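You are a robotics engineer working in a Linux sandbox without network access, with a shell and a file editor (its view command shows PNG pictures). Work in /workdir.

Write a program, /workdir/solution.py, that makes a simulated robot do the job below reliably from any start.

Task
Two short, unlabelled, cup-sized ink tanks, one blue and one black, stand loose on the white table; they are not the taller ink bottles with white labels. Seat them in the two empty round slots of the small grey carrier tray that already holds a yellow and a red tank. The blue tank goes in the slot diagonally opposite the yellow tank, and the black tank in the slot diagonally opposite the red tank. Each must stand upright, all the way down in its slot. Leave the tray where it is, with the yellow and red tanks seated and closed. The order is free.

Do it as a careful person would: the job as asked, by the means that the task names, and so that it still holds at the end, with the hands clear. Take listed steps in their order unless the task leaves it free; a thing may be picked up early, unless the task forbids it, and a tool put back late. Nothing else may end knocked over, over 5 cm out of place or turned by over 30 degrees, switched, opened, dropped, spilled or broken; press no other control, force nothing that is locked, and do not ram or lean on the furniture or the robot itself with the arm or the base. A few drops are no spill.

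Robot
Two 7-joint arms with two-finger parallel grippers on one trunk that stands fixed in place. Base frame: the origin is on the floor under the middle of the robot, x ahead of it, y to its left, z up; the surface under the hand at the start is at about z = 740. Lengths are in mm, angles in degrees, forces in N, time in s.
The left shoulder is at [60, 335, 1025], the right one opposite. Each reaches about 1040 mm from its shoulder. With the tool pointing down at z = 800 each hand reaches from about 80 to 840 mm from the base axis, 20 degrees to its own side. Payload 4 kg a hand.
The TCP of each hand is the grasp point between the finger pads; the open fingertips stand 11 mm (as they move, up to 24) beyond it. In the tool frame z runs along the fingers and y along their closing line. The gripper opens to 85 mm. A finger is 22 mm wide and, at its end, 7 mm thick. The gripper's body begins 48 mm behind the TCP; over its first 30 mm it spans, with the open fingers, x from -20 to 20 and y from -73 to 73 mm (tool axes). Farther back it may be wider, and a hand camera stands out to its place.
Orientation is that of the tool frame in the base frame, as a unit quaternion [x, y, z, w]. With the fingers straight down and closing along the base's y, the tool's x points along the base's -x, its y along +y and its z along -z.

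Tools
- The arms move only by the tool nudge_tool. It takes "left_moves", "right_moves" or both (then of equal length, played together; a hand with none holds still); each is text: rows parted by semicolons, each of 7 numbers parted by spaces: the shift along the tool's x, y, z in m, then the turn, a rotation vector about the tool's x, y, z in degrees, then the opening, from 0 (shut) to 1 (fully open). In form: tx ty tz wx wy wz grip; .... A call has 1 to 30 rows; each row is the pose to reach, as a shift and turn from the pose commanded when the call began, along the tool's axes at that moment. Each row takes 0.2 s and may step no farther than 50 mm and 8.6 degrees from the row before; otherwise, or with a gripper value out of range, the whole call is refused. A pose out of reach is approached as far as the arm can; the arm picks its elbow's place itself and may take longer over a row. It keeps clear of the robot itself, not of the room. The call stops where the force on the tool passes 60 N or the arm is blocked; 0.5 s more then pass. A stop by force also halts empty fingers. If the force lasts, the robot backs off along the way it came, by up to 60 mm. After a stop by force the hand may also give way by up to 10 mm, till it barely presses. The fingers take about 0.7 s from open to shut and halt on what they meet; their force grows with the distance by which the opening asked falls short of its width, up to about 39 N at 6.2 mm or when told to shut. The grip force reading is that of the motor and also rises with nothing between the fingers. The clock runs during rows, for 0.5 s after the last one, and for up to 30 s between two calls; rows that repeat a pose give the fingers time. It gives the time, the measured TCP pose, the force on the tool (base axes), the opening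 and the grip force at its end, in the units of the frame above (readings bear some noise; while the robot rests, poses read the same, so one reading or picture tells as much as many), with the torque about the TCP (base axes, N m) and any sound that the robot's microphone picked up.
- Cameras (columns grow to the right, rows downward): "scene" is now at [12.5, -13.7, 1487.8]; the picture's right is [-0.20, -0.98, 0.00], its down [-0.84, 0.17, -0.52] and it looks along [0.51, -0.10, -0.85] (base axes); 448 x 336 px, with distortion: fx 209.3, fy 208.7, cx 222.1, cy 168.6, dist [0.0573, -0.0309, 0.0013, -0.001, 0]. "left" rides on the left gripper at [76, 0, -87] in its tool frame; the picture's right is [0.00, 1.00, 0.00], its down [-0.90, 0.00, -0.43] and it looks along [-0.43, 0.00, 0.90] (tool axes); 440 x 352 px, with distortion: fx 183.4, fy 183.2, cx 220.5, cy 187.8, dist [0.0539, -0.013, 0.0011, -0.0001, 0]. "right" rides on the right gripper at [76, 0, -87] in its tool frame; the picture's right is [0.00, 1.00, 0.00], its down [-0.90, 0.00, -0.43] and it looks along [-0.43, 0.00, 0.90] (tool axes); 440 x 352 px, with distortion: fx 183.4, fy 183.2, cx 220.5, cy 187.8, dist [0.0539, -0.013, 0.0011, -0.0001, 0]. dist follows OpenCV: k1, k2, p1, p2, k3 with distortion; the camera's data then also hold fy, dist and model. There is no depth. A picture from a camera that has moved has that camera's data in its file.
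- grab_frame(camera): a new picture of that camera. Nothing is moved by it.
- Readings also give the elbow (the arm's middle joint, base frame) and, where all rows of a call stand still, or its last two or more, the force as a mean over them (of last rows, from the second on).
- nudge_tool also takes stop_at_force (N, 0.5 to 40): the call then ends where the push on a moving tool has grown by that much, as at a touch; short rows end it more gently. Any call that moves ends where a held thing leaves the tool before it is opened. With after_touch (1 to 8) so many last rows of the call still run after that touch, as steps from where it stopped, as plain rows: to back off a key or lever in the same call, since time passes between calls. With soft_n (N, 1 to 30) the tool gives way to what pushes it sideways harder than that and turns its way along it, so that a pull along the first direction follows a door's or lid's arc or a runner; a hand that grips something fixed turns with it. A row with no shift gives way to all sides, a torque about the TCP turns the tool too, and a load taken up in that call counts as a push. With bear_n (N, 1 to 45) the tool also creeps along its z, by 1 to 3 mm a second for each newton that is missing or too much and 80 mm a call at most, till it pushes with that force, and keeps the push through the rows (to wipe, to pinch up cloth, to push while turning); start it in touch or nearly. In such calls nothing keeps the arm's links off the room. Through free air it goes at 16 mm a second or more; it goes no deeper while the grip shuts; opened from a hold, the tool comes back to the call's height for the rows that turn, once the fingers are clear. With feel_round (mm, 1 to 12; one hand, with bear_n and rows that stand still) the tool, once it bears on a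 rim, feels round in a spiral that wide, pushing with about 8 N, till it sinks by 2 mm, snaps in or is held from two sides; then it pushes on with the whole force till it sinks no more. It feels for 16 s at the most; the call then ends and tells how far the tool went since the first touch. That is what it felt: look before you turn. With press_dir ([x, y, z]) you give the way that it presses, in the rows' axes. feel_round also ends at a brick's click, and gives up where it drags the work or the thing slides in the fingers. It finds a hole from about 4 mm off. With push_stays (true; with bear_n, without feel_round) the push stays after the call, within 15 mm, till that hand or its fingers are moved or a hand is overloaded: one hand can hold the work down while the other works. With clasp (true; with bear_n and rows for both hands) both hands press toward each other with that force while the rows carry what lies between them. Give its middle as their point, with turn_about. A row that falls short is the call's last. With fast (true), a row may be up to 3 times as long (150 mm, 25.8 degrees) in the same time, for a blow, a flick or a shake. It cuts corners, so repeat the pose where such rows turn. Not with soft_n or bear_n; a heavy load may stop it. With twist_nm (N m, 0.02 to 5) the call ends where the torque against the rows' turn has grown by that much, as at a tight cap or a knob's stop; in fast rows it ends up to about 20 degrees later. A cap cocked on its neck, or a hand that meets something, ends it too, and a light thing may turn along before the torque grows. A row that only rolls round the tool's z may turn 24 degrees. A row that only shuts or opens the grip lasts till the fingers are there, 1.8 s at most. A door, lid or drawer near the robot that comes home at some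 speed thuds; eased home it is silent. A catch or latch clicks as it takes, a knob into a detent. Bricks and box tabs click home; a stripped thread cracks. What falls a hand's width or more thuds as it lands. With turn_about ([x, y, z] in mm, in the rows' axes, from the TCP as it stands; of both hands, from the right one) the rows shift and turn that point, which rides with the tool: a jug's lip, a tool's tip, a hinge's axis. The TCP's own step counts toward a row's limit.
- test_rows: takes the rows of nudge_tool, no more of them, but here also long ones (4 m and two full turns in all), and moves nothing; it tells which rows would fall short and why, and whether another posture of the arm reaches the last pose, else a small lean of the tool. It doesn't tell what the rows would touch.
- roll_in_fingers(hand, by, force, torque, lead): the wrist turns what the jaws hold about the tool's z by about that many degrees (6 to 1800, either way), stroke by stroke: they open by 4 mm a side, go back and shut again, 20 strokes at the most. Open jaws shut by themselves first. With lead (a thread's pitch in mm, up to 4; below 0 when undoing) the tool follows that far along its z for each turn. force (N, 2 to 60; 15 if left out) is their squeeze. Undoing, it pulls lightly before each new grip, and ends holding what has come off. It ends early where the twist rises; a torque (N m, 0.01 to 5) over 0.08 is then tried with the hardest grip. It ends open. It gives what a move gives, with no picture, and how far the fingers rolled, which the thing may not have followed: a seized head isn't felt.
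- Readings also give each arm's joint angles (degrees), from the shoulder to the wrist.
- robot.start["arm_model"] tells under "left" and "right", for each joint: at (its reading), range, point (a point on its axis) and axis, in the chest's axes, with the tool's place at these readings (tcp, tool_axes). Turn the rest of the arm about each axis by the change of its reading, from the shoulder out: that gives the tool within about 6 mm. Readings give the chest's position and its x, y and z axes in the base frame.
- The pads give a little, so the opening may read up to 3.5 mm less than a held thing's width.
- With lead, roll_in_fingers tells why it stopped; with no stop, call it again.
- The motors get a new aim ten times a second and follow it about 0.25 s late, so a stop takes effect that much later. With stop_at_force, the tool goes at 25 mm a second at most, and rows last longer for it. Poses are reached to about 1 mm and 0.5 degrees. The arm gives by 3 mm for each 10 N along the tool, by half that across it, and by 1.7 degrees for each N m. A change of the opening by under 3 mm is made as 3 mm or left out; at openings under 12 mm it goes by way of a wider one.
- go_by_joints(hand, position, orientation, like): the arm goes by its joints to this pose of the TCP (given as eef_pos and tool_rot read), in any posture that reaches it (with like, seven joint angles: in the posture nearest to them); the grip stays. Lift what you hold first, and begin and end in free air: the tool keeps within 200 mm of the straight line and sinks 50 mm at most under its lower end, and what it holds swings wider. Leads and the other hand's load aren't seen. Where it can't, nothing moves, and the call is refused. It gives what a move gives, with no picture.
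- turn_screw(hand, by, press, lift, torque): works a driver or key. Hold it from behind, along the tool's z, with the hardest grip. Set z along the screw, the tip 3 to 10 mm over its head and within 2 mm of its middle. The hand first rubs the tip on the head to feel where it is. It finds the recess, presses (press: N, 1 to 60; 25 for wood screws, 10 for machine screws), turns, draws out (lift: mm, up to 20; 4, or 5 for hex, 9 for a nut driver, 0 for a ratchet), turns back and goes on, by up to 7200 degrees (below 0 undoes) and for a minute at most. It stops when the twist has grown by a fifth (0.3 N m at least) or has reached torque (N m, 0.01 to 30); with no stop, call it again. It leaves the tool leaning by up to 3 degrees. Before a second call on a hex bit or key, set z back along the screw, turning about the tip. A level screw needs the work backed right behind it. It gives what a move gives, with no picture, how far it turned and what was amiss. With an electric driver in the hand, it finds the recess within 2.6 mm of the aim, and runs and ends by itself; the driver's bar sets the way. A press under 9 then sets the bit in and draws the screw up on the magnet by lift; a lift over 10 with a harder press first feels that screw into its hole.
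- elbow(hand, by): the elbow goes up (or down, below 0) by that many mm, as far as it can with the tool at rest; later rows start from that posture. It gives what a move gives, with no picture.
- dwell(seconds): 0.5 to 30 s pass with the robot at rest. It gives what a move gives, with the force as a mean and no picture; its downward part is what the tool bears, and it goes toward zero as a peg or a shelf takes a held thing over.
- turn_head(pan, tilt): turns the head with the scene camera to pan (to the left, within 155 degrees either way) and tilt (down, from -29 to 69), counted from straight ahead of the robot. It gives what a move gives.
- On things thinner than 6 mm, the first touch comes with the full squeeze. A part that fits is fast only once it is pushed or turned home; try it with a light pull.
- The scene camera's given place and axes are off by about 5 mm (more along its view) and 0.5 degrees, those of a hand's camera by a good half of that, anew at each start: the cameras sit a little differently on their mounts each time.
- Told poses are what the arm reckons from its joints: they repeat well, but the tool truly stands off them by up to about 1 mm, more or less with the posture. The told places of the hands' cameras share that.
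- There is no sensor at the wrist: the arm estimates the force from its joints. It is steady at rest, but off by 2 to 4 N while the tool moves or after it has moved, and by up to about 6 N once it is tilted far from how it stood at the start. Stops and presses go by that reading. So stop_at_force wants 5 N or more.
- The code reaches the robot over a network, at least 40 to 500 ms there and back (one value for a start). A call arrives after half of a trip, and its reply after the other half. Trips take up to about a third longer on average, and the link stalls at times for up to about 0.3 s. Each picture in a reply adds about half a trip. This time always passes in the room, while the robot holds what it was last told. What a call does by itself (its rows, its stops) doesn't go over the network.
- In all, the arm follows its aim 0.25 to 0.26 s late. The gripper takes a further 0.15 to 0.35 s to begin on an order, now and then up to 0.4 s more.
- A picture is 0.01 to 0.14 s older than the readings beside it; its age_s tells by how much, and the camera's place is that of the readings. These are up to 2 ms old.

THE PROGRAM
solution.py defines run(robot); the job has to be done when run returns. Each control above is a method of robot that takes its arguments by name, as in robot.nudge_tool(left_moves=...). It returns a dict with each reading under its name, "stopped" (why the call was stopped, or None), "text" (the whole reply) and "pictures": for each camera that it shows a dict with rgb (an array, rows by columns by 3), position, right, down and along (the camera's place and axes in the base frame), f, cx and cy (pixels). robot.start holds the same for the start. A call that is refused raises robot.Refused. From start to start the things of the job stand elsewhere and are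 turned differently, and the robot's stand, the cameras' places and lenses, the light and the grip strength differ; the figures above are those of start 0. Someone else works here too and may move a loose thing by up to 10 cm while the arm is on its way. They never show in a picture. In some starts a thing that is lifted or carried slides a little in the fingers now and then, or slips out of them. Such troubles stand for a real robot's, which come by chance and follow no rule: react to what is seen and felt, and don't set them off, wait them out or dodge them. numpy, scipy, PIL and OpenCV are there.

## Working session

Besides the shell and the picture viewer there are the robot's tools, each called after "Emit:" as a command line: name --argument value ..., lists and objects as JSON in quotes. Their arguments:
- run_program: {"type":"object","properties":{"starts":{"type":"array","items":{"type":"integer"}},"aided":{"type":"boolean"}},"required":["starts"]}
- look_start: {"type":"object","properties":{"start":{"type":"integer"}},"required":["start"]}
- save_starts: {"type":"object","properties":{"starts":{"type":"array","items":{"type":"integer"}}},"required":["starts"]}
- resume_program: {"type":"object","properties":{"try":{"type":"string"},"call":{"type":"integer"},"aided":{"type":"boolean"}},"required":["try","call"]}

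Start 0 reads:
time_s: 0.0
left_eef_pos: [428.6, 166.4, 1088.9]
left_tool_rot: [0.0, 1.0, 0.0, 0.001]
left_force: [0.0, 0.0, 0.0]
left_ft_torque: [0.0, 0.0, 0.0]
left_grip_width: 85.2
left_finger_force: 0.0
left_joint angles: [-0.2, 15.1, -31.9, 83.5, 8.0, 83.6, 148.2]
left_elbow: [166.0, 337.0, 1431.9]
right_eef_pos: [488.2, -238.8, 1053.2]
right_tool_rot: [0.001, 1.0, 0.0, 0.001]
right_force: [0.0, 0.0, 0.0]
right_ft_torque: [0.0, 0.0, 0.0]
right_grip_width: 85.2
right_finger_force: 0.0
right_joint angles: [-27.5, 31.3, -66.4, 82.1, 28.6, 84.9, 141.8]
right_elbow: [245.0, -437.1, 1386.8]
chest position: [-0.1, -0.1, 1024.8]
chest axes: [[1.0, -0.0002, 0.0], [0.0002, 1.0, 0.0], [0.0, 0.0, 1.0]]
head pan, tilt: [-11.3, 58.8]
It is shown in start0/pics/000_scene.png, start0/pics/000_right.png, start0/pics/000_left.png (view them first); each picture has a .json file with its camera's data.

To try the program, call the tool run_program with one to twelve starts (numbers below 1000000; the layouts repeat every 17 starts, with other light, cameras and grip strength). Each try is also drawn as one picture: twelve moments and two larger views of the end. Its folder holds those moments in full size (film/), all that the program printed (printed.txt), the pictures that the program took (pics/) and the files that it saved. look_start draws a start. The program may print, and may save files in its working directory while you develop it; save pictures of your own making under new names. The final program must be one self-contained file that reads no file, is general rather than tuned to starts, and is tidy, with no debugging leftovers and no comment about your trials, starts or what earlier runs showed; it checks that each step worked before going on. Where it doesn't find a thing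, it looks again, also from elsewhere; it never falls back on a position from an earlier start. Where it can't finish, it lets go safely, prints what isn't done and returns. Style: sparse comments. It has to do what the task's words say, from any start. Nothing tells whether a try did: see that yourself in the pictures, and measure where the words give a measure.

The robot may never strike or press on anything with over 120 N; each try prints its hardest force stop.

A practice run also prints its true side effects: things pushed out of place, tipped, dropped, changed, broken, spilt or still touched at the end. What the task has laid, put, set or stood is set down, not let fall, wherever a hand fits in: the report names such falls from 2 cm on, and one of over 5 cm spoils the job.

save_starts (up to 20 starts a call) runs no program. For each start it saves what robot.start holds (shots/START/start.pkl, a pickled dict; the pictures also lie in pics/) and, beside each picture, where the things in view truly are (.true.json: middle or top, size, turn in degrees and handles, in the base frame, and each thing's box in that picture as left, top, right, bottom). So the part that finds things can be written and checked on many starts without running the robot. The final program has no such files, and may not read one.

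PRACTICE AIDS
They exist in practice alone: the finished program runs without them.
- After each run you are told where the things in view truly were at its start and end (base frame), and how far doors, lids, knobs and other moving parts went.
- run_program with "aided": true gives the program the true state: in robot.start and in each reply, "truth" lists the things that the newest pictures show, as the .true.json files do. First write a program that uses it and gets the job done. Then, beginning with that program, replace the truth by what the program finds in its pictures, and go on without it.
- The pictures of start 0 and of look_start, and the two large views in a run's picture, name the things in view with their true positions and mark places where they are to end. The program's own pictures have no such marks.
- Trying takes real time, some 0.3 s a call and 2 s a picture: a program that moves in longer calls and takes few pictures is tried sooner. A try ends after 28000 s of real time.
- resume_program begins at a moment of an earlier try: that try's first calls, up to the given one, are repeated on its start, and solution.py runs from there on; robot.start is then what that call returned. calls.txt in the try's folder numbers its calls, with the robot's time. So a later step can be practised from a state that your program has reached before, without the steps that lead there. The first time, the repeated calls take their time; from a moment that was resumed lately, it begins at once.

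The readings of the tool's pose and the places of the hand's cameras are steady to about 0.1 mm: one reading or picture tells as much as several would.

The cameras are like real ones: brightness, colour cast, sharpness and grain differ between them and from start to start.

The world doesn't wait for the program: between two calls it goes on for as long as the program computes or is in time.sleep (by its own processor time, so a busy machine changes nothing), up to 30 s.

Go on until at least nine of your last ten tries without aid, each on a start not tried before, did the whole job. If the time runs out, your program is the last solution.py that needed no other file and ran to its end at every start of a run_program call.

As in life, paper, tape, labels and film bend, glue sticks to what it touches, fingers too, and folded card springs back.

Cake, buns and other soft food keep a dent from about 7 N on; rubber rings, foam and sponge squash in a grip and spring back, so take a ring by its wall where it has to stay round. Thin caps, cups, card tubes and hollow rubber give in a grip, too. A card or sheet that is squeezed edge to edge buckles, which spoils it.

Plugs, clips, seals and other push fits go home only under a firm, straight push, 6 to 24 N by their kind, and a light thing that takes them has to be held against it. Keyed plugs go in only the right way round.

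```bash
cd /workdir; ls -laR . | head -60; cat start0/pics/*.json; nproc; python -c "import cv2,scipy,numpy;print(cv2.__version__,scipy.__version__,numpy.__version__)"
```

```text
.:
total 16
drwxr-xr-x  4 agent agent 4096 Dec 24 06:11 .
drwxr-xr-x 22 root  root  4096 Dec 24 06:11 ..
drwxr-xr-x  2 agent agent 4096 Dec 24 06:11 pics
drwxr-xr-x  3 agent agent 4096 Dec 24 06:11 start0

./pics:
total 8
drwxr-xr-x 2 agent agent 4096 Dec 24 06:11 .
drwxr-xr-x 4 agent agent 4096 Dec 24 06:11 ..

./start0:
total 12
drwxr-xr-x 3 agent agent 4096 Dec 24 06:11 .
drwxr-xr-x 4 agent agent 4096 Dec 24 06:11 ..
drwxr-xr-x 2 agent agent 4096 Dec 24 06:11 pics

./start0/pics:
total 648
drwxr-xr-x 2 agent agent   4096 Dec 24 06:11 .
drwxr-xr-x 3 agent agent   4096 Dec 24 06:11 ..
-rw-r--r-- 1 agent agent    271 Jan  1  1970 000_left.json
-rw-r--r-- 1 agent agent 195899 Jan  1  1970 000_left.png
-rw-r--r-- 1 agent agent    272 Jan  1  1970 000_right.json
-rw-r--r-- 1 agent agent 196873 Jan  1  1970 000_right.png
-rw-r--r-- 1 agent agent    272 Jan  1  1970 000_scene.json
-rw-r--r-- 1 agent agent 243297 Jan  1  1970 000_scene.png
{"position": [352.0, 166.3, 1175.5], "right": [-0.0025, 1.0, 0.0009], "down": [0.9017, 0.0018, 0.4322], "along": [0.4322, 0.0019, -0.9017], "f": 183.4, "cx": 220.5, "cy": 187.8, "fy": 183.2, "dist": [0.0539, -0.013, 0.0011, -0.0001, 0], "model": "radial", "age_s": 0.111}{"position": [412.9, -237.6, 1138.0], "right": [-0.0005, 1.0, 0.0003], "down": [0.9019, 0.0004, 0.4319], "along": [0.4319, 0.0004, -0.9019], "f": 183.4, "cx": 220.5, "cy": 187.8, "fy": 183.2, "dist": [0.0539, -0.013, 0.0011, -0.0001, 0], "model": "radial", "age_s": 0.103}{"position": [12.5, -13.7, 1487.8], "right": [-0.1967, -0.9805, 0.0], "down": [-0.8383, 0.1682, -0.5185], "along": [0.5084, -0.102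, -0.855], "f": 209.3, "cx": 222.1, "cy": 168.6, "fy": 208.7, "dist": [0.0573, -0.0309, 0.0013, -0.001, 0], "model": "radial", "age_s": 0.101}2
4.12.0 1.16.1 2.3.5
```

View /workdir/start0/pics/000_scene.png

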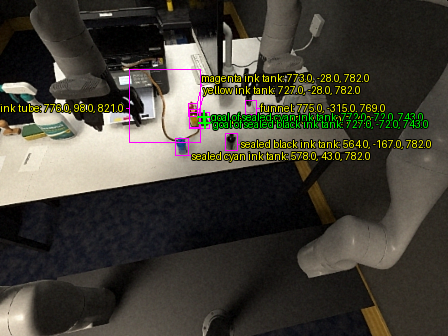

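View /workdir/start0/pics/000_right.png

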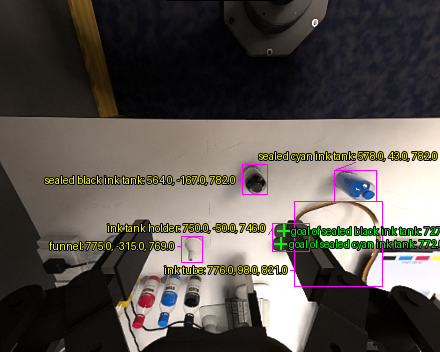

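View /workdir/start0/pics/000_left.png

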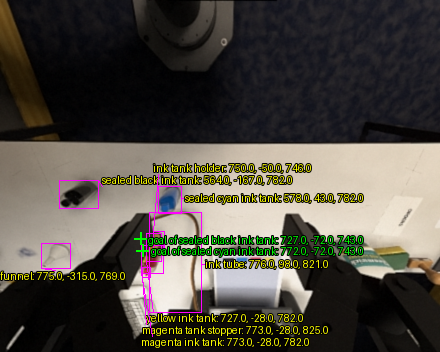

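Emit:
save_starts --starts '[0,1,2,3,4,5,6,7,8,9,10,11,12,13,14,15,16]'

```text
shots/0: start.pkl, pics/000_scene.true.json, pics/000_right.true.json, pics/000_left.true.json
shots/1: start.pkl, pics/000_scene.true.json, pics/000_right.true.json, pics/000_left.true.json
shots/2: start.pkl, pics/000_scene.true.json, pics/000_right.true.json, pics/000_left.true.json
shots/3: start.pkl, pics/000_scene.true.json, pics/000_right.true.json, pics/000_left.true.json
shots/4: start.pkl, pics/000_scene.true.json, pics/000_right.true.json, pics/000_left.true.json
shots/5: start.pkl, pics/000_scene.true.json, pics/000_right.true.json, pics/000_left.true.json
shots/6: start.pkl, pics/000_scene.true.json, pics/000_right.true.json, pics/000_left.true.json
shots/7: start.pkl, pics/000_scene.true.json, pics/000_right.true.json, pics/000_left.true.json
shots/8: start.pkl, pics/000_scene.true.json, pics/000_right.true.json, pics/000_left.true.json
shots/9: start.pkl, pics/000_scene.true.json, pics/000_right.true.json, pics/000_left.true.json
shots/10: start.pkl, pics/000_scene.true.json, pics/000_right.true.json, pics/000_left.true.json
shots/11: start.pkl, pics/000_scene.true.json, pics/000_right.true.json, pics/000_left.true.json
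shots/12: start.pkl, pics/000_scene.true.json, pics/000_right.true.json, pics/000_left.true.json
shots/13: start.pkl, pics/000_scene.true.json, pics/000_right.true.json, pics/000_left.true.json
shots/14: start.pkl, pics/000_scene.true.json, pics/000_right.true.json, pics/000_left.true.json
shots/15: start.pkl, pics/000_scene.true.json, pics/000_right.true.json, pics/000_left.true.json
shots/16: start.pkl, pics/000_scene.true.json, pics/000_right.true.json, pics/000_left.true.json
```

```bash
cd /workdir; ls shots/0 shots/0/pics; cat shots/0/pics/000_scene.true.json; echo; python -c "
import pickle
s=pickle.load(open('shots/0/start.pkl','rb'))
for k,v in s.items():
    if k=='pictures':
        for c,p in v.items(): print(c,{a:(b if a!='rgb' else b.shape) for a,b in p.items()})
    else: print(k,repr(v))
"
```

```text
shots/0:
pics
start.pkl

shots/0/pics:
000_left.json
000_left.png
000_left.true.json
000_right.json
000_right.png
000_right.true.json
000_scene.json
000_scene.png
000_scene.true.json
{"time_s": 0.0, "things": [{"name": "sealed cyan ink tank", "centre": [578.0, 43.0, 782.0], "size": [41.0, 41.0, 83.0], "yaw": 93.0, "tilt": 0, "foot_top_z": [740.0, 823.0], "box": [175, 138, 188, 155]}, {"name": "cyan tank seat", "top": [772.0, -72.0, 743.0], "size": [43.0, 43.0], "yaw": -90.0}, {"name": "sealed black ink tank", "centre": [564.0, -167.0, 782.0], "size": [41.0, 41.0, 83.0], "yaw": 131.0, "tilt": 0, "foot_top_z": [740.0, 823.0], "box": [225, 133, 237, 150]}, {"name": "black tank seat", "top": [727.0, -72.0, 743.0], "size": [43.0, 43.0], "yaw": -90.0}, {"name": "funnel", "centre": [775.0, -315.0, 769.0], "size": [58.0, 50.0, 58.0], "yaw": -70.0, "tilt": 0, "foot_top_z": [740.0, 798.0], "box": [245, 100, 256, 114]}, {"name": "yellow ink tank", "centre": [727.0, -28.0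, 782.0], "size": [41.0, 41.0, 78.0], "yaw": -90.0, "tilt": 0, "foot_top_z": [743.0, 822.0], "box": [189, 109, 199, 127]}, {"name": "magenta tank stopper", "centre": [773.0, -28.0, 825.0], "size": [18.0, 18.0, 17.0], "yaw": -90.0, "tilt": 0, "foot_top_z": [816.0, 833.0]}, {"name": "ink tube", "centre": [776.0, 98.0, 821.0], "corners": [[978.0, 225.0, 881.0], [978.0, 238.0, 881.0], [637.0, 80.0, 753.0], [700.0, -43.0, 744.0]], "top_z": 889.0, "box": [129, 69, 200, 142]}, {"name": "magenta ink tank", "centre": [773.0, -28.0, 782.0], "size": [41.0, 41.0, 78.0], "yaw": -90.0, "tilt": 0, "foot_top_z": [743.0, 822.0], "box": [188, 103, 197, 116]}, {"name": "ink tank holder", "centre": [750.0, -50.0, 746.0], "size": [89.0, 90.0, 12.0], "yaw": -90.0, "tilt": 0, "foot_top_z": [740.0, 752.0], "box": [189, 112, 209, 128]}]}
stopped None
text 'time_s: 0.0\nleft_eef_pos: [428.6, 166.4, 1088.9]\nleft_tool_rot: [0.0, 1.0, 0.0, 0.001]\nleft_force: [0.0, 0.0, 0.0]\nleft_ft_torque: [0.0, 0.0, 0.0]\nleft_grip_width: 85.2\nleft_finger_force: 0.0\nleft_joint angles: [-0.2, 15.1, -31.9, 83.5, 8.0, 83.6, 148.2]\nleft_elbow: [166.0, 337.0, 1431.9]\nright_eef_pos: [488.2, -238.8, 1053.2]\nright_tool_rot: [0.001, 1.0, 0.0, 0.001]\nright_force: [0.0, 0.0, 0.0]\nright_ft_torque: [0.0, 0.0, 0.0]\nright_grip_width: 85.2\nright_finger_force: 0.0\nright_joint angles: [-27.5, 31.3, -66.4, 82.1, 28.6, 84.9, 141.8]\nright_elbow: [245.0, -437.1, 1386.8]\nchest position: [-0.1, -0.1, 1024.8]\nchest axes: [[1.0, -0.0002, 0.0], [0.0002, 1.0, 0.0], [0.0, 0.0, 1.0]]\nhead pan, tilt: [-11.3, 58.8]'
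time_s 0.0
left_eef_pos [428.6, 166.4, 1088.9]
left_tool_rot [0.0, 1.0, 0.0, 0.001]
left_force [0.0, 0.0, 0.0]
left_ft_torque [0.0, 0.0, 0.0]
left_grip_width 85.2
left_finger_force 0.0
left_joint angles [-0.2, 15.1, -31.9, 83.5, 8.0, 83.6, 148.2]
left_elbow [166.0, 337.0, 1431.9]
right_eef_pos [488.2, -238.8, 1053.2]
right_tool_rot [0.001, 1.0, 0.0, 0.001]
right_force [0.0, 0.0, 0.0]
right_ft_torque [0.0, 0.0, 0.0]
right_grip_width 85.2
right_finger_force 0.0
right_joint angles [-27.5, 31.3, -66.4, 82.1, 28.6, 84.9, 141.8]
right_elbow [245.0, -437.1, 1386.8]
chest position [-0.1, -0.1, 1024.8]
chest axes [[1.0, -0.0002, 0.0], [0.0002, 1.0, 0.0], [0.0, 0.0, 1.0]]
head pan, tilt [-11.3, 58.8]
scene {'position': array([  12.5,  -13.7, 1487.8]), 'right': array([-0.1967, -0.9805,  0.    ]), 'down': array([-0.8383,  0.1682, -0.5185]), 'along': array([ 0.5084, -0.102 , -0.855 ]), 'f': 209.3, 'cx': 222.1, 'cy': 168.6, 'fy': 208.7, 'dist': array([ 0.0573, -0.0309,  0.0013, -0.001 ,  0.    ]), 'model': 'radial', 'age_s': 0.101, 'rgb': (336, 448, 3)}
right {'position': array([ 412.9, -237.6, 1138. ]), 'right': array([-5.e-04,  1.e+00,  3.e-04]), 'down': array([9.019e-01, 4.000e-04, 4.319e-01]), 'along': array([ 4.319e-01,  4.000e-04, -9.019e-01]), 'f': 183.4, 'cx': 220.5, 'cy': 187.8, 'fy': 183.2, 'dist': array([ 0.0539, -0.013 ,  0.0011, -0.0001,  0.    ]), 'model': 'radial', 'age_s': 0.103, 'rgb': (352, 440, 3)}
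left {'position': array([ 352. ,  166.3, 1175.5]), 'right': array([-2.5e-03,  1.0e+00,  9.0e-04]), 'down': array([0.9017, 0.0018, 0.4322]), 'along': array([ 0.4322,  0.0019, -0.9017]), 'f': 183.4, 'cx': 220.5, 'cy': 187.8, 'fy': 183.2, 'dist': array([ 0.0539, -0.013 ,  0.0011, -0.0001,  0.    ]), 'model': 'radial', 'age_s': 0.111, 'rgb': (352, 440, 3)}
arm_model {'left': {'at': [-0.15, 15.05, -31.95, 83.52, 8.01, 83.64, 148.17], 'range': [[-175.0, 175.0], [-126.0, 126.0], [-175.0, 175.0], [2.0, 145.0], [-175.0, 175.0], [-117.0, 117.0], [-175.0, 175.0]], 'point': [[60.0, 330.0, -128.4], [60.0, 335.4, 0.0], [114.6, 341.9, 203.2], [166.0, 336.6, 407.2], [338.9, 222.1, 385.1], [428.3, 166.5, 373.5], [428.4, 166.4, 206.0]], 'axis': [[0.0, 0.0, -1.0], [-0.0027, 1.0, 0.0], [0.2597, 0.0007, 0.9657], [0.5087, 0.8499, -0.1374], [0.8449, -0.5235, -0.11], [0.5268, 0.85, 0.0011], [0.0013, 0.0005, -1.0]], 'slides': [False, False, False, False, False, False, False], 'tcp': [428.6, 166.5, 64.0], 'tool_axes': [[-1.0, -0.0008, -0.0013], [-0.0008, 1.0, 0.0005], [0.0013, 0.0005, -1.0]]}, 'right': {'at': [-27.55, 31.27, -66.38, 82.08, 28.57, 84.88, 141.84], 'range': [[-175.0, 175.0], [-126.0, 126.0], [-175.0, 175.0], [2.0, 145.0], [-175.0, 175.0], [-117.0, 117.0], [-175.0, 175.0]], 'point': [[60.0, -330.0, -128.4], [57.5, -334.8, 0.0], [151.4, -390.9, 179.8], [245.0, -436.9, 362.7], [405.1, -304.2, 347.3], [488.0, -238.9, 338.0], [488.2, -238.8, 170.5]], 'axis': [[0.0, 0.0, 1.0], [0.4625, 0.8866, 0.0], [-0.4602, 0.2401, -0.8547], [-0.5091, 0.7174, 0.4756], [-0.7839, -0.6147, 0.0882], [-0.6171, 0.7869, -0.0008], [-0.0014, -0.0001, 1.0]], 'slides': [False, False, False, False, False, False, False], 'tcp': [488.3, -238.8, 28.5], 'tool_axes': [[-1.0, 0.0009, -0.0014], [0.0009, 1.0, 0.0001], [0.0014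, 0.0001, -1.0]]}}
```

```bash
cd /workdir; cat > lay.py <<'E'
import json,pickle,numpy as np,cv2
for s in range(17):
    T={}
    for c in ['scene','left','right']:
        for t in json.load(open(f'shots/{s}/pics/000_{c}.true.json'))['things']: T[t['name']]=t
    st=pickle.load(open(f'shots/{s}/start.pkl','rb'))
    print(s,st['left_eef_pos'],st['right_eef_pos'],st['head pan, tilt'],st['chest position'])
    for n,t in T.items(): print('    ',n,t.get('centre',t.get('top')),t.get('size'),t.get('yaw'),t.get('corners',''))
ims=[]
for s in range(17):
    st=pickle.load(open(f'shots/{s}/start.pkl','rb'))
    ims.append(st['pictures']['scene']['rgb'][:,:,::-1])
ims.append(np.zeros_like(ims[0]))
cv2.imwrite('m1.png',np.vstack([np.hstack(ims[i*3:i*3+3]) for i in range(3)]))
cv2.imwrite('m2.png',np.vstack([np.hstack(ims[9+i*3:9+i*3+3]) for i in range(3)]))
E
python lay.py
```

```text
0 [428.6, 166.4, 1088.9] [488.2, -238.8, 1053.2] [-11.3, 58.8] [-0.1, -0.1, 1024.8]
     sealed cyan ink tank [578.0, 43.0, 782.0] [41.0, 41.0, 83.0] 93.0 
     cyan tank seat [772.0, -72.0, 743.0] [43.0, 43.0] -90.0 
     sealed black ink tank [564.0, -167.0, 782.0] [41.0, 41.0, 83.0] 131.0 
     black tank seat [727.0, -72.0, 743.0] [43.0, 43.0] -90.0 
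     funnel [775.0, -315.0, 769.0] [58.0, 50.0, 58.0] -70.0 
     yellow ink tank [727.0, -28.0, 782.0] [41.0, 41.0, 78.0] -90.0 
     magenta tank stopper [773.0, -28.0, 825.0] [18.0, 18.0, 17.0] -90.0 
     ink tube [776.0, 98.0, 821.0] None None [[978.0, 225.0, 881.0], [978.0, 238.0, 881.0], [637.0, 80.0, 753.0], [700.0, -43.0, 744.0]]
     magenta ink tank [773.0, -28.0, 782.0] [41.0, 41.0, 78.0] -90.0 
     ink tank holder [750.0, -50.0, 746.0] [89.0, 90.0, 12.0] -90.0 
1 [501.1, 209.9, 1057.2] [483.8, -246.8, 1020.2] [18.0, 45.7] [-0.1, 0.2, 1024.8]
     sealed cyan ink tank [543.0, 117.0, 782.0] [41.0, 41.0, 83.0] -86.0 
     cyan tank seat [822.0, -72.0, 743.0] [43.0, 43.0] -90.0 
     sealed black ink tank [665.0, -137.0, 782.0] [41.0, 41.0, 83.0] 23.0 
     black tank seat [777.0, -72.0, 743.0] [43.0, 43.0] -90.0 
     ink tube [826.0, 98.0, 821.0] None None [[1028.0, 225.0, 881.0], [1028.0, 238.0, 881.0], [687.0, 80.0, 753.0], [750.0, -43.0, 744.0]]
     funnel [825.0, -315.0, 769.0] [58.0, 50.0, 58.0] -70.0 
     yellow ink tank [777.0, -28.0, 782.0] [41.0, 41.0, 78.0] -90.0 
2 [428.8, 166.1, 1071.8] [462.2, -285.4, 1078.5] [-4.9, 53.5] [0.2, -0.0, 1024.8]
     sealed cyan ink tank [677.0, -65.0, 782.0] [41.0, 41.0, 83.0] 76.0 
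     cyan tank seat [823.0, -22.0, 743.0] [43.0, 43.0] -90.0 
     sealed black ink tank [519.0, -179.0, 782.0] [41.0, 41.0, 83.0] -82.0 
     black tank seat [778.0, -22.0, 743.0] [43.0, 43.0] -90.0 
3 [450.6, 90.9, 1036.4] [479.6, -255.9, 1064.4] [-0.6, 49.2] [-0.0, 0.0, 1024.8]
     sealed cyan ink tank [599.0, -82.0, 782.0] [41.0, 41.0, 83.0] -86.0 
     cyan tank seat [773.0, -22.0, 743.0] [43.0, 43.0] -90.0 
     sealed black ink tank [690.0, -334.0, 782.0] [41.0, 41.0, 83.0] -67.0 
     black tank seat [728.0, -22.0, 743.0] [43.0, 43.0] -90.0 
     yellow tank stopper [727.0, 22.0, 825.0] [18.0, 18.0, 17.0] -90.0 
     air filter [761.0, 12.0, 830.0] [11.0, 11.0, 16.0] -90.0 
     yellow ink tank [727.0, 22.0, 782.0] [41.0, 41.0, 78.0] -90.0 
     magenta tank stopper [773.0, 22.0, 825.0] [18.0, 18.0, 17.0] -90.0 
     ink tube [776.0, 148.0, 821.0] None None [[978.0, 275.0, 881.0], [978.0, 288.0, 881.0], [637.0, 130.0, 753.0], [700.0, 7.0, 744.0]]
     magenta ink tank [773.0, 22.0, 782.0] [41.0, 41.0, 78.0] -90.0 
     funnel [775.0, -265.0, 769.0] [58.0, 50.0, 58.0] -70.0 
     ink tank holder [750.0, 0.0, 746.0] [89.0, 90.0, 12.0] -90.0 
4 [484.4, 247.1, 1012.5] [505.9, -197.9, 1038.6] [-20.5, 43.7] [-0.0, -0.1, 1024.8]
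     sealed cyan ink tank [531.0, -9.0, 782.0] [41.0, 41.0, 83.0] -131.0 
     cyan tank seat [773.0, -22.0, 743.0] [43.0, 43.0] -90.0 
     sealed black ink tank [573.0, 61.0, 782.0] [41.0, 41.0, 83.0] 135.0 
     black tank seat [728.0, -22.0, 743.0] [43.0, 43.0] -90.0 
     ink tube [776.0, 148.0, 821.0] None None [[978.0, 275.0, 881.0], [978.0, 288.0, 881.0], [637.0, 130.0, 753.0], [700.0, 7.0, 744.0]]
     funnel [775.0, -265.0, 769.0] [58.0, 50.0, 58.0] -70.0 
     yellow ink tank [727.0, 22.0, 782.0] [41.0, 41.0, 78.0] -90.0 
     ink tank holder [750.0, 0.0, 746.0] [89.0, 90.0, 12.0] -90.0 
     magenta ink tank [773.0, 22.0, 782.0] [41.0, 41.0, 78.0] -90.0 
5 [411.1, 205.6, 1093.4] [514.2, -175.8, 1041.4] [17.9, 54.2] [-0.1, -0.2, 1024.8]
     sealed cyan ink tank [794.0, 245.0, 782.0] [41.0, 41.0, 83.0] 66.0 
     cyan tank seat [872.0, -72.0, 743.0] [43.0, 43.0] -90.0 
     sealed black ink tank [748.0, -106.0, 782.0] [41.0, 41.0, 83.0] -35.0 
     black tank seat [827.0, -72.0, 743.0] [43.0, 43.0] -90.0 
     yellow tank stopper [827.0, -28.0, 825.0] [18.0, 18.0, 17.0] -90.0 
     air filter [861.0, -38.0, 830.0] [11.0, 11.0, 16.0] -90.0 
     yellow ink tank [827.0, -28.0, 782.0] [41.0, 41.0, 78.0] -90.0 
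     magenta tank stopper [873.0, -28.0, 825.0] [18.0, 18.0, 17.0] -90.0 
6 [522.7, 358.8, 1050.8] [438.7, -137.9, 1045.3] [0.6, 49.8] [-0.2, -0.1, 1024.8]
     sealed cyan ink tank [682.0, 395.0, 782.0] [41.0, 41.0, 83.0] 177.0 
     cyan tank seat [873.0, 28.0, 743.0] [43.0, 43.0] -90.0 
     sealed black ink tank [757.0, -26.0, 782.0] [41.0, 41.0, 83.0] -139.0 
     black tank seat [828.0, 28.0, 743.0] [43.0, 43.0] -90.0 
7 [424.6, 175.9, 1106.4] [418.3, -191.6, 1102.3] [-4.2, 54.8] [-0.1, 0.0, 1024.8]
     sealed cyan ink tank [667.0, 258.0, 782.0] [41.0, 41.0, 83.0] -1.0 
     cyan tank seat [823.0, 28.0, 743.0] [43.0, 43.0] -90.0 
     sealed black ink tank [538.0, -141.0, 782.0] [41.0, 41.0, 83.0] 31.0 
     black tank seat [778.0, 28.0, 743.0] [43.0, 43.0] -90.0 
8 [451.9, 87.5, 1062.8] [453.2, -300.3, 1101.5] [-12.1, 59.1] [-0.2, -0.1, 1024.7]
     sealed cyan ink tank [474.0, 114.0, 782.0] [41.0, 41.0, 83.0] -33.0 
     cyan tank seat [772.0, -72.0, 743.0] [43.0, 43.0] -90.0 
     sealed black ink tank [649.0, -351.0, 782.0] [41.0, 41.0, 83.0] 146.0 
     black tank seat [727.0, -72.0, 743.0] [43.0, 43.0] -90.0 
     yellow tank stopper [727.0, -28.0, 825.0] [18.0, 18.0, 17.0] -90.0 
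     air filter [761.0, -38.0, 830.0] [11.0, 11.0, 16.0] -90.0 
     ink tube [776.0, 98.0, 821.0] None None [[978.0, 225.0, 881.0], [978.0, 238.0, 881.0], [637.0, 80.0, 753.0], [700.0, -43.0, 744.0]]
     yellow ink tank [727.0, -28.0, 782.0] [41.0, 41.0, 78.0] -90.0 
     magenta tank stopper [773.0, -28.0, 825.0] [18.0, 18.0, 17.0] -90.0 
     magenta ink tank [773.0, -28.0, 782.0] [41.0, 41.0, 78.0] -90.0 
9 [424.2, 178.7, 1064.5] [441.3, -130.5, 1092.8] [-7.9, 46.6] [-0.0, -0.1, 1024.9]
     sealed cyan ink tank [591.0, 126.0, 782.0] [41.0, 41.0, 83.0] 129.0 
     cyan tank seat [872.0, -22.0, 743.0] [43.0, 43.0] -90.0 
     sealed black ink tank [756.0, 51.0, 782.0] [41.0, 41.0, 83.0] 23.0 
     black tank seat [827.0, -22.0, 743.0] [43.0, 43.0] -90.0 
10 [319.1, 562.8, 1073.7] [433.4, -154.3, 1090.1] [7.2, 35.5] [-0.0, 0.0, 1025.0]
     sealed cyan ink tank [734.0, 219.0, 782.0] [41.0, 41.0, 83.0] 68.0 
     cyan tank seat [873.0, -22.0, 743.0] [43.0, 43.0] -90.0 
     sealed black ink tank [775.0, -270.0, 782.0] [41.0, 41.0, 83.0] 81.0 
     black tank seat [828.0, -22.0, 743.0] [43.0, 43.0] -90.0 
11 [532.6, 106.2, 1016.1] [493.6, -305.4, 1042.4] [-8.7, 49.7] [0.1, 0.1, 1024.7]
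     sealed cyan ink tank [623.0, 115.0, 782.0] [41.0, 41.0, 83.0] 17.0 
     cyan tank seat [873.0, -72.0, 743.0] [43.0, 43.0] -90.0 
     sealed black ink tank [630.0, -277.0, 782.0] [41.0, 41.0, 83.0] -90.0 
     black tank seat [828.0, -72.0, 743.0] [43.0, 43.0] -90.0 
     yellow tank stopper [827.0, -28.0, 825.0] [18.0, 18.0, 17.0] -90.0 
     air filter [861.0, -38.0, 830.0] [11.0, 11.0, 16.0] -90.0 
     ink tube [876.0, 98.0, 821.0] None None [[1078.0, 226.0, 881.0], [1078.0, 238.0, 881.0], [737.0, 80.0, 753.0], [800.0, -42.0, 744.0]]
     yellow ink tank [827.0, -28.0, 782.0] [41.0, 41.0, 78.0] -90.0 
     magenta tank stopper [873.0, -28.0, 825.0] [18.0, 18.0, 17.0] -90.0 
     magenta ink tank [873.0, -28.0, 782.0] [41.0, 41.0, 78.0] -90.0 
     ink tank holder [850.0, -50.0, 746.0] [89.0, 90.0, 12.0] -90.0 
12 [428.9, 167.0, 1058.7] [470.9, -271.8, 1035.2] [-21.5, 50.5] [-0.1, 0.1, 1024.6]
     sealed cyan ink tank [654.0, 20.0, 782.0] [41.0, 41.0, 83.0] 167.0 
     cyan tank seat [873.0, -22.0, 743.0] [43.0, 43.0] -90.0 
     sealed black ink tank [575.0, -55.0, 782.0] [41.0, 41.0, 83.0] 168.0 
     black tank seat [828.0, -22.0, 743.0] [43.0, 43.0] -90.0 
13 [509.5, 188.1, 1014.0] [475.8, -262.5, 1031.9] [-5.2, 54.3] [-0.1, 0.1, 1024.6]
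     sealed cyan ink tank [749.0, 89.0, 782.0] [41.0, 41.0, 83.0] 122.0 
     cyan tank seat [822.0, -22.0, 743.0] [43.0, 43.0] -90.0 
     sealed black ink tank [682.0, -154.0, 782.0] [41.0, 41.0, 83.0] 134.0 
     black tank seat [777.0, -22.0, 743.0] [43.0, 43.0] -90.0 
     yellow tank stopper [777.0, 22.0, 825.0] [18.0, 18.0, 17.0] -90.0 
     yellow ink tank [777.0, 22.0, 782.0] [41.0, 41.0, 78.0] -90.0 
     air filter [811.0, 12.0, 830.0] [11.0, 11.0, 16.0] -90.0 
     magenta tank stopper [823.0, 22.0, 825.0] [18.0, 18.0, 17.0] -90.0 
     ink tube [866.0, 136.0, 799.0] None None [[1023.0, 213.0, 883.0], [1028.0, 288.0, 881.0], [707.0, 90.0, 750.0], [732.0, 11.0, 743.0]]
     magenta ink tank [823.0, 22.0, 782.0] [41.0, 41.0, 78.0] -90.0 
     ink tank holder [800.0, 0.0, 746.0] [89.0, 90.0, 12.0] -90.0 
     funnel [825.0, -265.0, 769.0] [58.0, 50.0, 58.0] -70.0 
14 [500.0, 212.0, 1004.6] [427.0, -170.8, 1087.4] [-9.1, 41.7] [0.1, -0.1, 1024.8]
     sealed cyan ink tank [616.0, 147.0, 782.0] [41.0, 41.0, 83.0] 138.0 
     cyan tank seat [873.0, -22.0, 743.0] [43.0, 43.0] -90.0 
     sealed black ink tank [652.0, -284.0, 782.0] [41.0, 41.0, 83.0] -140.0 
     black tank seat [828.0, -22.0, 743.0] [43.0, 43.0] -90.0 
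     yellow tank stopper [827.0, 22.0, 825.0] [18.0, 18.0, 17.0] -90.0 
     ink tube [876.0, 148.0, 821.0] None None [[1078.0, 275.0, 881.0], [1078.0, 288.0, 881.0], [737.0, 130.0, 753.0], [800.0, 7.0, 744.0]]
     yellow ink tank [827.0, 22.0, 782.0] [41.0, 41.0, 78.0] -90.0 
15 [481.9, 250.7, 1058.4] [434.1, -151.8, 1083.9] [12.9, 48.8] [0.1, -0.1, 1024.8]
     sealed cyan ink tank [729.0, 287.0, 782.0] [41.0, 41.0, 83.0] 4.0 
     cyan tank seat [823.0, -22.0, 743.0] [43.0, 43.0] -90.0 
     sealed black ink tank [594.0, -38.0, 782.0] [41.0, 41.0, 83.0] -31.0 
     black tank seat [778.0, -22.0, 743.0] [43.0, 43.0] -90.0 
     ink tube [826.0, 148.0, 821.0] None None [[1028.0, 275.0, 881.0], [1028.0, 288.0, 881.0], [687.0, 130.0, 753.0], [750.0, 7.0, 744.0]]
     yellow tank stopper [777.0, 22.0, 825.0] [18.0, 18.0, 17.0] -90.0 
16 [480.5, 254.4, 1009.2] [427.8, -168.9, 1059.7] [-9.6, 56.2] [0.0, 0.0, 1024.8]
     sealed cyan ink tank [583.0, 59.0, 782.0] [41.0, 41.0, 83.0] -13.0 
     cyan tank seat [773.0, -22.0, 743.0] [43.0, 43.0] -90.0 
     sealed black ink tank [647.0, -9.0, 782.0] [41.0, 41.0, 83.0] -168.0 
     black tank seat [728.0, -22.0, 743.0] [43.0, 43.0] -90.0 
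     ink tube [776.0, 148.0, 821.0] None None [[978.0, 275.0, 881.0], [978.0, 288.0, 881.0], [637.0, 130.0, 753.0], [700.0, 7.0, 744.0]]
     air filter [761.0, 12.0, 830.0] [11.0, 11.0, 16.0] -90.0 
     yellow ink tank [727.0, 22.0, 782.0] [41.0, 41.0, 78.0] -90.0 
     magenta tank stopper [773.0, 22.0, 825.0] [18.0, 18.0, 17.0] -90.0 
     magenta ink tank [773.0, 22.0, 782.0] [41.0, 41.0, 78.0] -90.0 
```

View /workdir/m1.png

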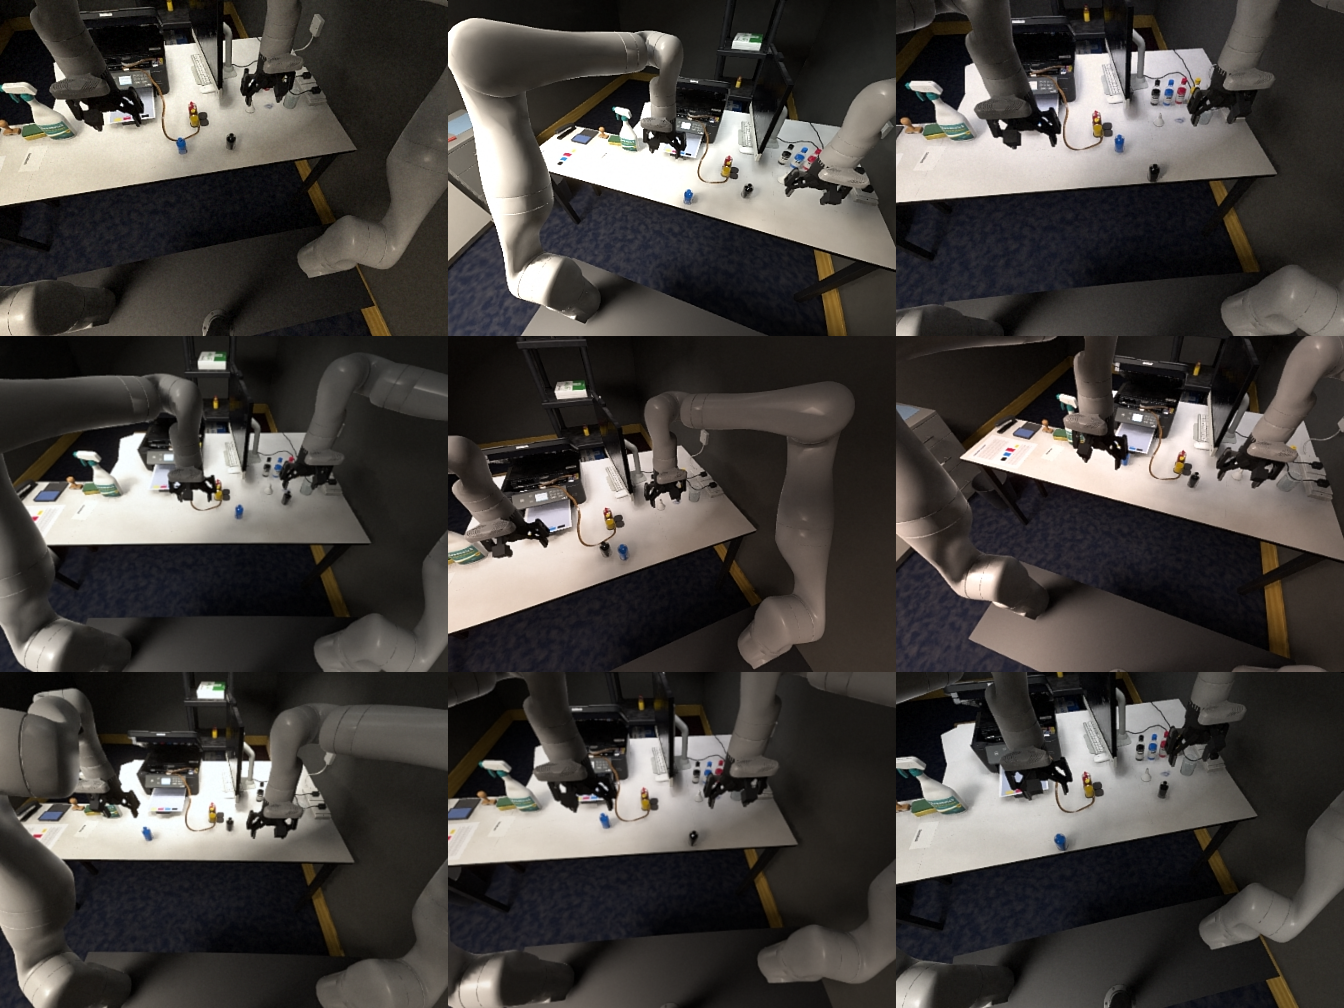

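View /workdir/m2.png

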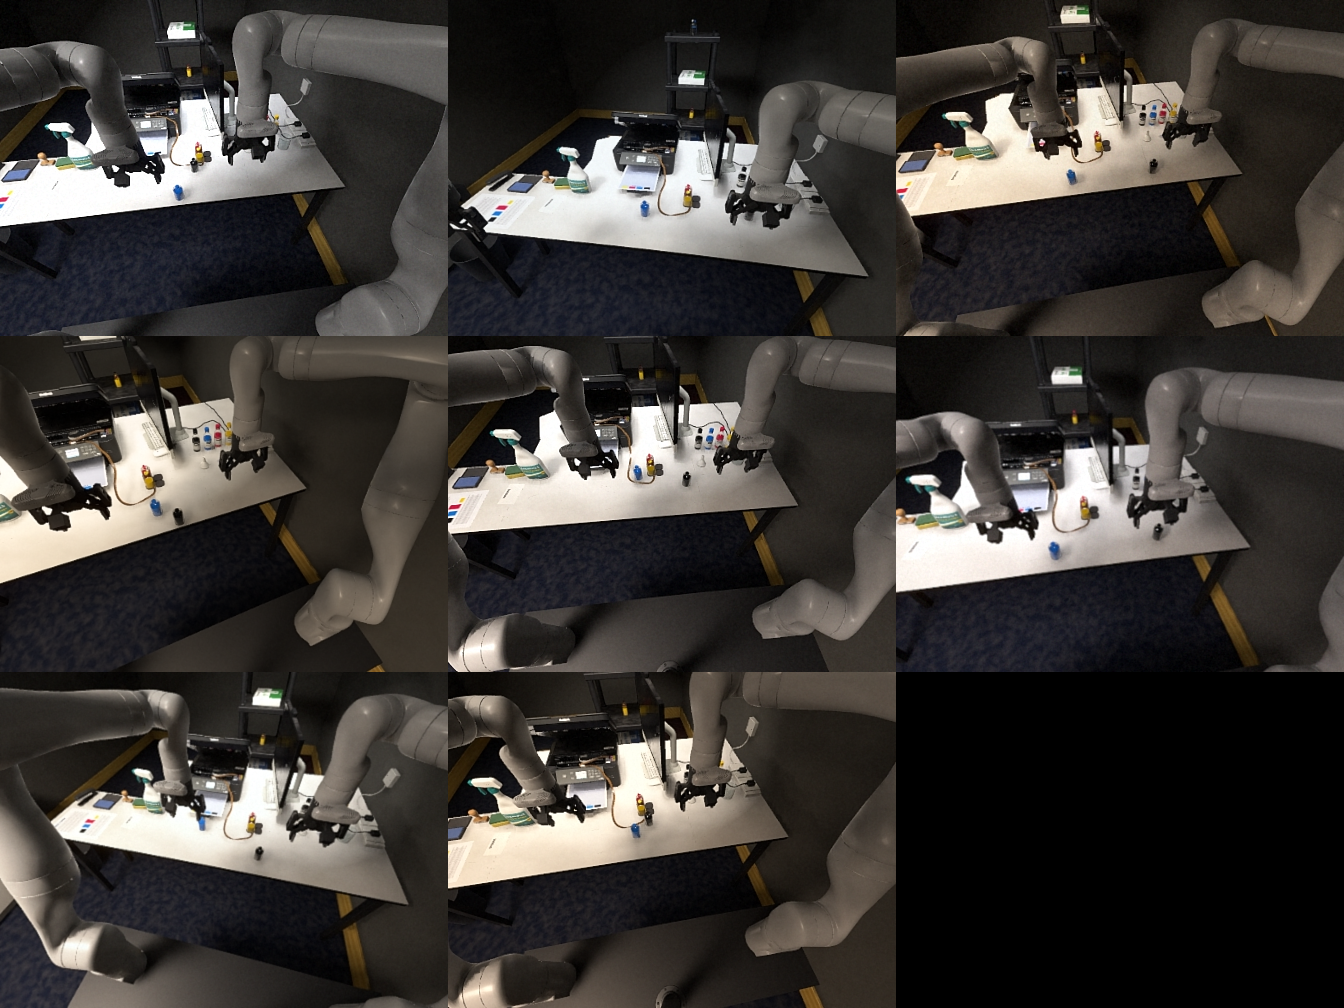

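```bash
cd /workdir; cat > solution.py <<'E'
import numpy as np, pickle
from scipy.spatial.transform import Rotation as Rot

def tool(az, tilt, under=True):
    a, t = np.radians([az, tilt])
    z = np.array([np.cos(a)*np.sin(t), np.sin(a)*np.sin(t), -np.cos(t)])
    y = np.array([-np.sin(a), np.cos(a), 0.]) * (1 if under else -1)
    return np.column_stack([np.cross(y, z), y, z])

class R:
    def __init__(s, robot):
        s.r = robot; s.last = robot.start; s.n = 0; s.log=[]
    def pose(s, h):
        return np.array(s.last[h+'_eef_pos']), Rot.from_quat(s.last[h+'_tool_rot']).as_matrix()
    def move(s, h, p, M, g=1.0):
        p0, M0 = s.pose(h)
        d = M0.T @ (np.array(p) - p0); w = Rot.from_matrix(M0.T @ M).as_rotvec(degrees=True)
        n = int(max(np.linalg.norm(d)/35, np.linalg.norm(w)/7.5)) + 1
        rows = ['%.5f %.5f %.5f %.3f %.3f %.3f %.3f' % (*(d*k/n/1000), *(w*k/n), g) for k in list(range(1, n+1))+[n]]
        s.last = s.r.nudge_tool(**{h+'_moves': ';'.join(rows)})
        print(np.round(p), s.last['text'], list(s.last['pictures']))
    def snap(s, c):
        o = s.r.grab_frame(camera=c)
        s.log.append(o)

def run(robot):
    r = R(robot)
    T = {t['name']: t for t in robot.start['truth']} if isinstance(robot.start['truth'], list) else None
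    print(robot.start['truth'])
    tray = np.array([750., -50, 750])
    h = 'right'
    r.move(h, [600, -150, 950], tool(20, 10)); r.snap(h)
    r.move(h, [680, -100, 900], tool(30, 15)); r.snap(h)
    r.move(h, [710, -90, 880], tool(45, 25)); r.snap(h)
    r.move(h, [710, -90, 880], tool(45, 45)); r.snap(h);r.snap('scene')
    r.move(h, [710, -90, 900], tool(45, 0)); r.snap(h)
    r.move(h, [564, -167, 900], tool(0, 0)); r.snap(h)
    r.move(h, [564, -167, 850], tool(0, 0)); r.snap(h)
    r.move(h, [564, -167, 850], tool(0, 40)); r.snap(h)
    r.move(h, [578, 43, 860], tool(20, 0)); r.snap(h)
    r.move(h, [578, 43, 860], tool(20, 40)); r.snap(h)
    r.move(h, [600, -100, 950], tool(100, 0)); 
    r.move(h, [600, -100, 950], tool(30, 30, False)); r.snap(h)
    r.move(h, [727, -72, 870], tool(45, 45, False)); r.snap(h);r.snap('scene')
    r.move(h, [700, -100, 820], tool(45, 45, False)); r.snap(h);r.snap('scene')
    r.move(h, [700, -100, 900], tool(45, 45, False));
    r.move(h, [550, 20, 860], tool(45, 45, False)); r.snap(h)
    pickle.dump(r.log, open('log.pkl', 'wb'))
E
```

```text
(no output)
```

Emit:
run_program --starts '[0]' --aided true

```text
start 0: the program ran to its end; ended at 41 s after 33 calls; force stops 0; side effects: none; picture: runs/002_start0/film.png
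truly, at the start (base frame, mm): sealed cyan ink tank middle [578.0, 43.0, 782.0], turned 93.0 degrees; cyan tank seat top [772.0, -72.0, 743.0], turned -90.0 degrees; sealed black ink tank middle [564.0, -167.0, 782.0], turned 131.0 degrees; black tank seat top [727.0, -72.0, 743.0], turned -90.0 degrees; funnel middle [775.0, -315.0, 769.0], turned -70.0 degrees; yellow ink tank middle [727.0, -28.0, 782.0], turned -90.0 degrees; magenta tank stopper middle [773.0, -28.0, 825.0], turned -90.0 degrees; ink tube middle [776.0, 98.0, 821.0]; magenta ink tank middle [773.0, -28.0, 782.0], turned -90.0 degrees; ink tank holder middle [750.0, -50.0, 746.0], turned -90.0 degrees
truly, at the end (base frame, mm): sealed cyan ink tank middle [578.0, 43.0, 782.0], turned 93.0 degrees; cyan tank seat top [772.0, -72.0, 743.0], turned -90.0 degrees; sealed black ink tank middle [564.0, -167.0, 782.0], turned 131.0 degrees; black tank seat top [727.0, -72.0, 743.0], turned -90.0 degrees; yellow tank stopper middle [727.0, -28.0, 825.0], turned -90.0 degrees; air filter middle [739.0, -38.0, 830.0], turned -90.0 degrees; air filter middle [761.0, -38.0, 830.0], turned -90.0 degrees; yellow ink tank middle [727.0, -28.0, 782.0], turned -90.0 degrees; magenta tank stopper middle [773.0, -28.0, 825.0], turned -90.0 degrees; magenta ink tank middle [773.0, -28.0, 782.0], turned -90.0 degrees; ink tank holder middle [750.0, -50.0, 746.0], turned -90.0 degrees; computer power button middle [828.0, -156.0, 826.0], slid to -0.0 (shut 0.0, open 2.0); ink tube middle [776.0, 98.0, 821.0]; funnel middle [775.0, -315.0, 769.0], turned -70.0 degrees; mouse button middle [959.0, -136.0, 752.0], slid to -0.0 (shut 0.0, open 1.0); wireless mouse middle [958.0, -135.0, 743.0], turned 8.0 degrees
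truly, parts that move: mouse button slides from 0 (shut) to 1 (open) mm: -0 at the start, -0 to -0 on the way, -0 at the end; start key slides from 0 (shut) to 1 (open) mm: -0 at the start, -0 to -0 on the way, -0 at the end; computer power button slides from 0 (shut) to 2 (open) mm: -0 at the start, -0 to -0 on the way, -0 at the end; stop key slides from 0 (shut) to 1 (open) mm: -0 at the start, -0 to -0 on the way, -0 at the end; menu key slides from 0 (shut) to 1 (open) mm: -0 at the start, -0 to -0 on the way, -0 at the end; back key slides from 0 (shut) to 1 (open) mm: -0 at the start, -0 to -0 on the way, -0 at the end; control panel turns from 0 (shut) to 72 (open) degrees: 57 at the start, 57 to 57 on the way, 57 at the end; output tray slides from 0 (shut) to 160 (open) mm: 160 at the start, 160 to 160 on the way, 160 at the end
, -0.057]
right_force: [-2.4, 1.0, 2.0]
right_ft_torque: [-0.23, -0.13, 0.26]
right_grip_width: 85.2
right_finger_force: 0.0
right_joint angles: [28.8, 26.7, 6.7, 98.4, 175.9, -27.4, 174.6]
right_elbow: [228.9, -243.1, 1400.0]
right hand out of reach, approached as far as the arm can: row 1 (row 1: joint 5, 7 at its end (1 is at the shoulder); short by 30.0 mm and 7.0 degrees)
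right joints allow a turn about the tool's z of: [360.0, 0.0]
chest position: [-0.1, -0.1, 1024.8]
chest axes: [[1.0, 0.0, 0.0], [0.0, 1.0, 0.0], [0.0, 0.0, 1.0]]
head pan, tilt: [-11.3, 58.8] []
[ 700 -100  900] time_s: 39.9
left_eef_pos: [428.6, 166.5, 1088.9]
left_tool_rot: [0.0, 1.0, 0.0, 0.001]
left_force: [-1.0, 0.3, -1.7]
left_ft_torque: [-0.09, -0.16, 0.1]
left_grip_width: 85.2
left_finger_force: 0.0
left_joint angles: [-0.2, 15.1, -32.0, 83.5, 8.0, 83.6, 148.2]
left_elbow: [166.0, 337.0, 1431.9]
right_eef_pos: [603.9, -93.7, 946.1]
right_tool_rot: [0.962, 0.126, 0.235, -0.06]
right_force: [-2.2, 0.9, 0.8]
right_ft_torque: [-0.16, -0.24, 0.34]
right_grip_width: 85.2
right_finger_force: 0.0
right_joint angles: [28.2, 26.8, 6.1, 98.5, 175.4, -26.8, 175.1]
right_elbow: [230.1, -244.9, 1399.8]
right hand out of reach, approached as far as the arm can: row 1 (row 1: joint 5, 7 at its end (1 is at the shoulder); short by 21.0 mm and 7.0 degrees)
right joints allow a turn about the tool's z of: [360.0, 0.0]
chest position: [-0.1, -0.1, 1024.8]
chest axes: [[1.0, 0.0, 0.0], [0.0, 1.0, 0.0], [0.0, 0.0, 1.0]]
head pan, tilt: [-11.3, 58.8] []
[550  20 860] time_s: 40.9
left_eef_pos: [428.6, 166.5, 1088.9]
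left_tool_rot: [0.0, 1.0, 0.0, 0.001]
left_force: [-1.1, 0.3, -1.8]
left_ft_torque: [-0.09, -0.16, 0.11]
left_grip_width: 85.2
left_finger_force: 0.0
left_joint angles: [-0.1, 15.1, -32.0, 83.5, 8.0, 83.7, 148.2]
left_elbow: [166.0, 337.0, 1431.9]
right_eef_pos: [598.5, -83.9, 940.6]
right_tool_rot: [0.957, 0.138, 0.246, -0.063]
right_force: [-1.3, 2.0, 1.4]
right_ft_torque: [-0.14, -0.01, 0.04]
right_grip_width: 85.2
right_finger_force: 0.1
right_joint angles: [29.4, 26.8, 6.0, 100.5, 175.9, -23.6, 175.0]
right_elbow: [228.2, -241.1, 1400.0]
right hand out of reach, approached as far as the arm can: row 1 (row 1: joint 5, 7 at its end (1 is at the shoulder); short by 19.0 mm and 5.0 degrees)
right joints allow a turn about the tool's z of: [360.0, 0.0]
chest position: [-0.1, -0.1, 1024.8]
chest axes: [[1.0, 0.0, 0.0], [0.0, 1.0, 0.0], [0.0, 0.0, 1.0]]
head pan, tilt: [-11.3, 58.8] []
```

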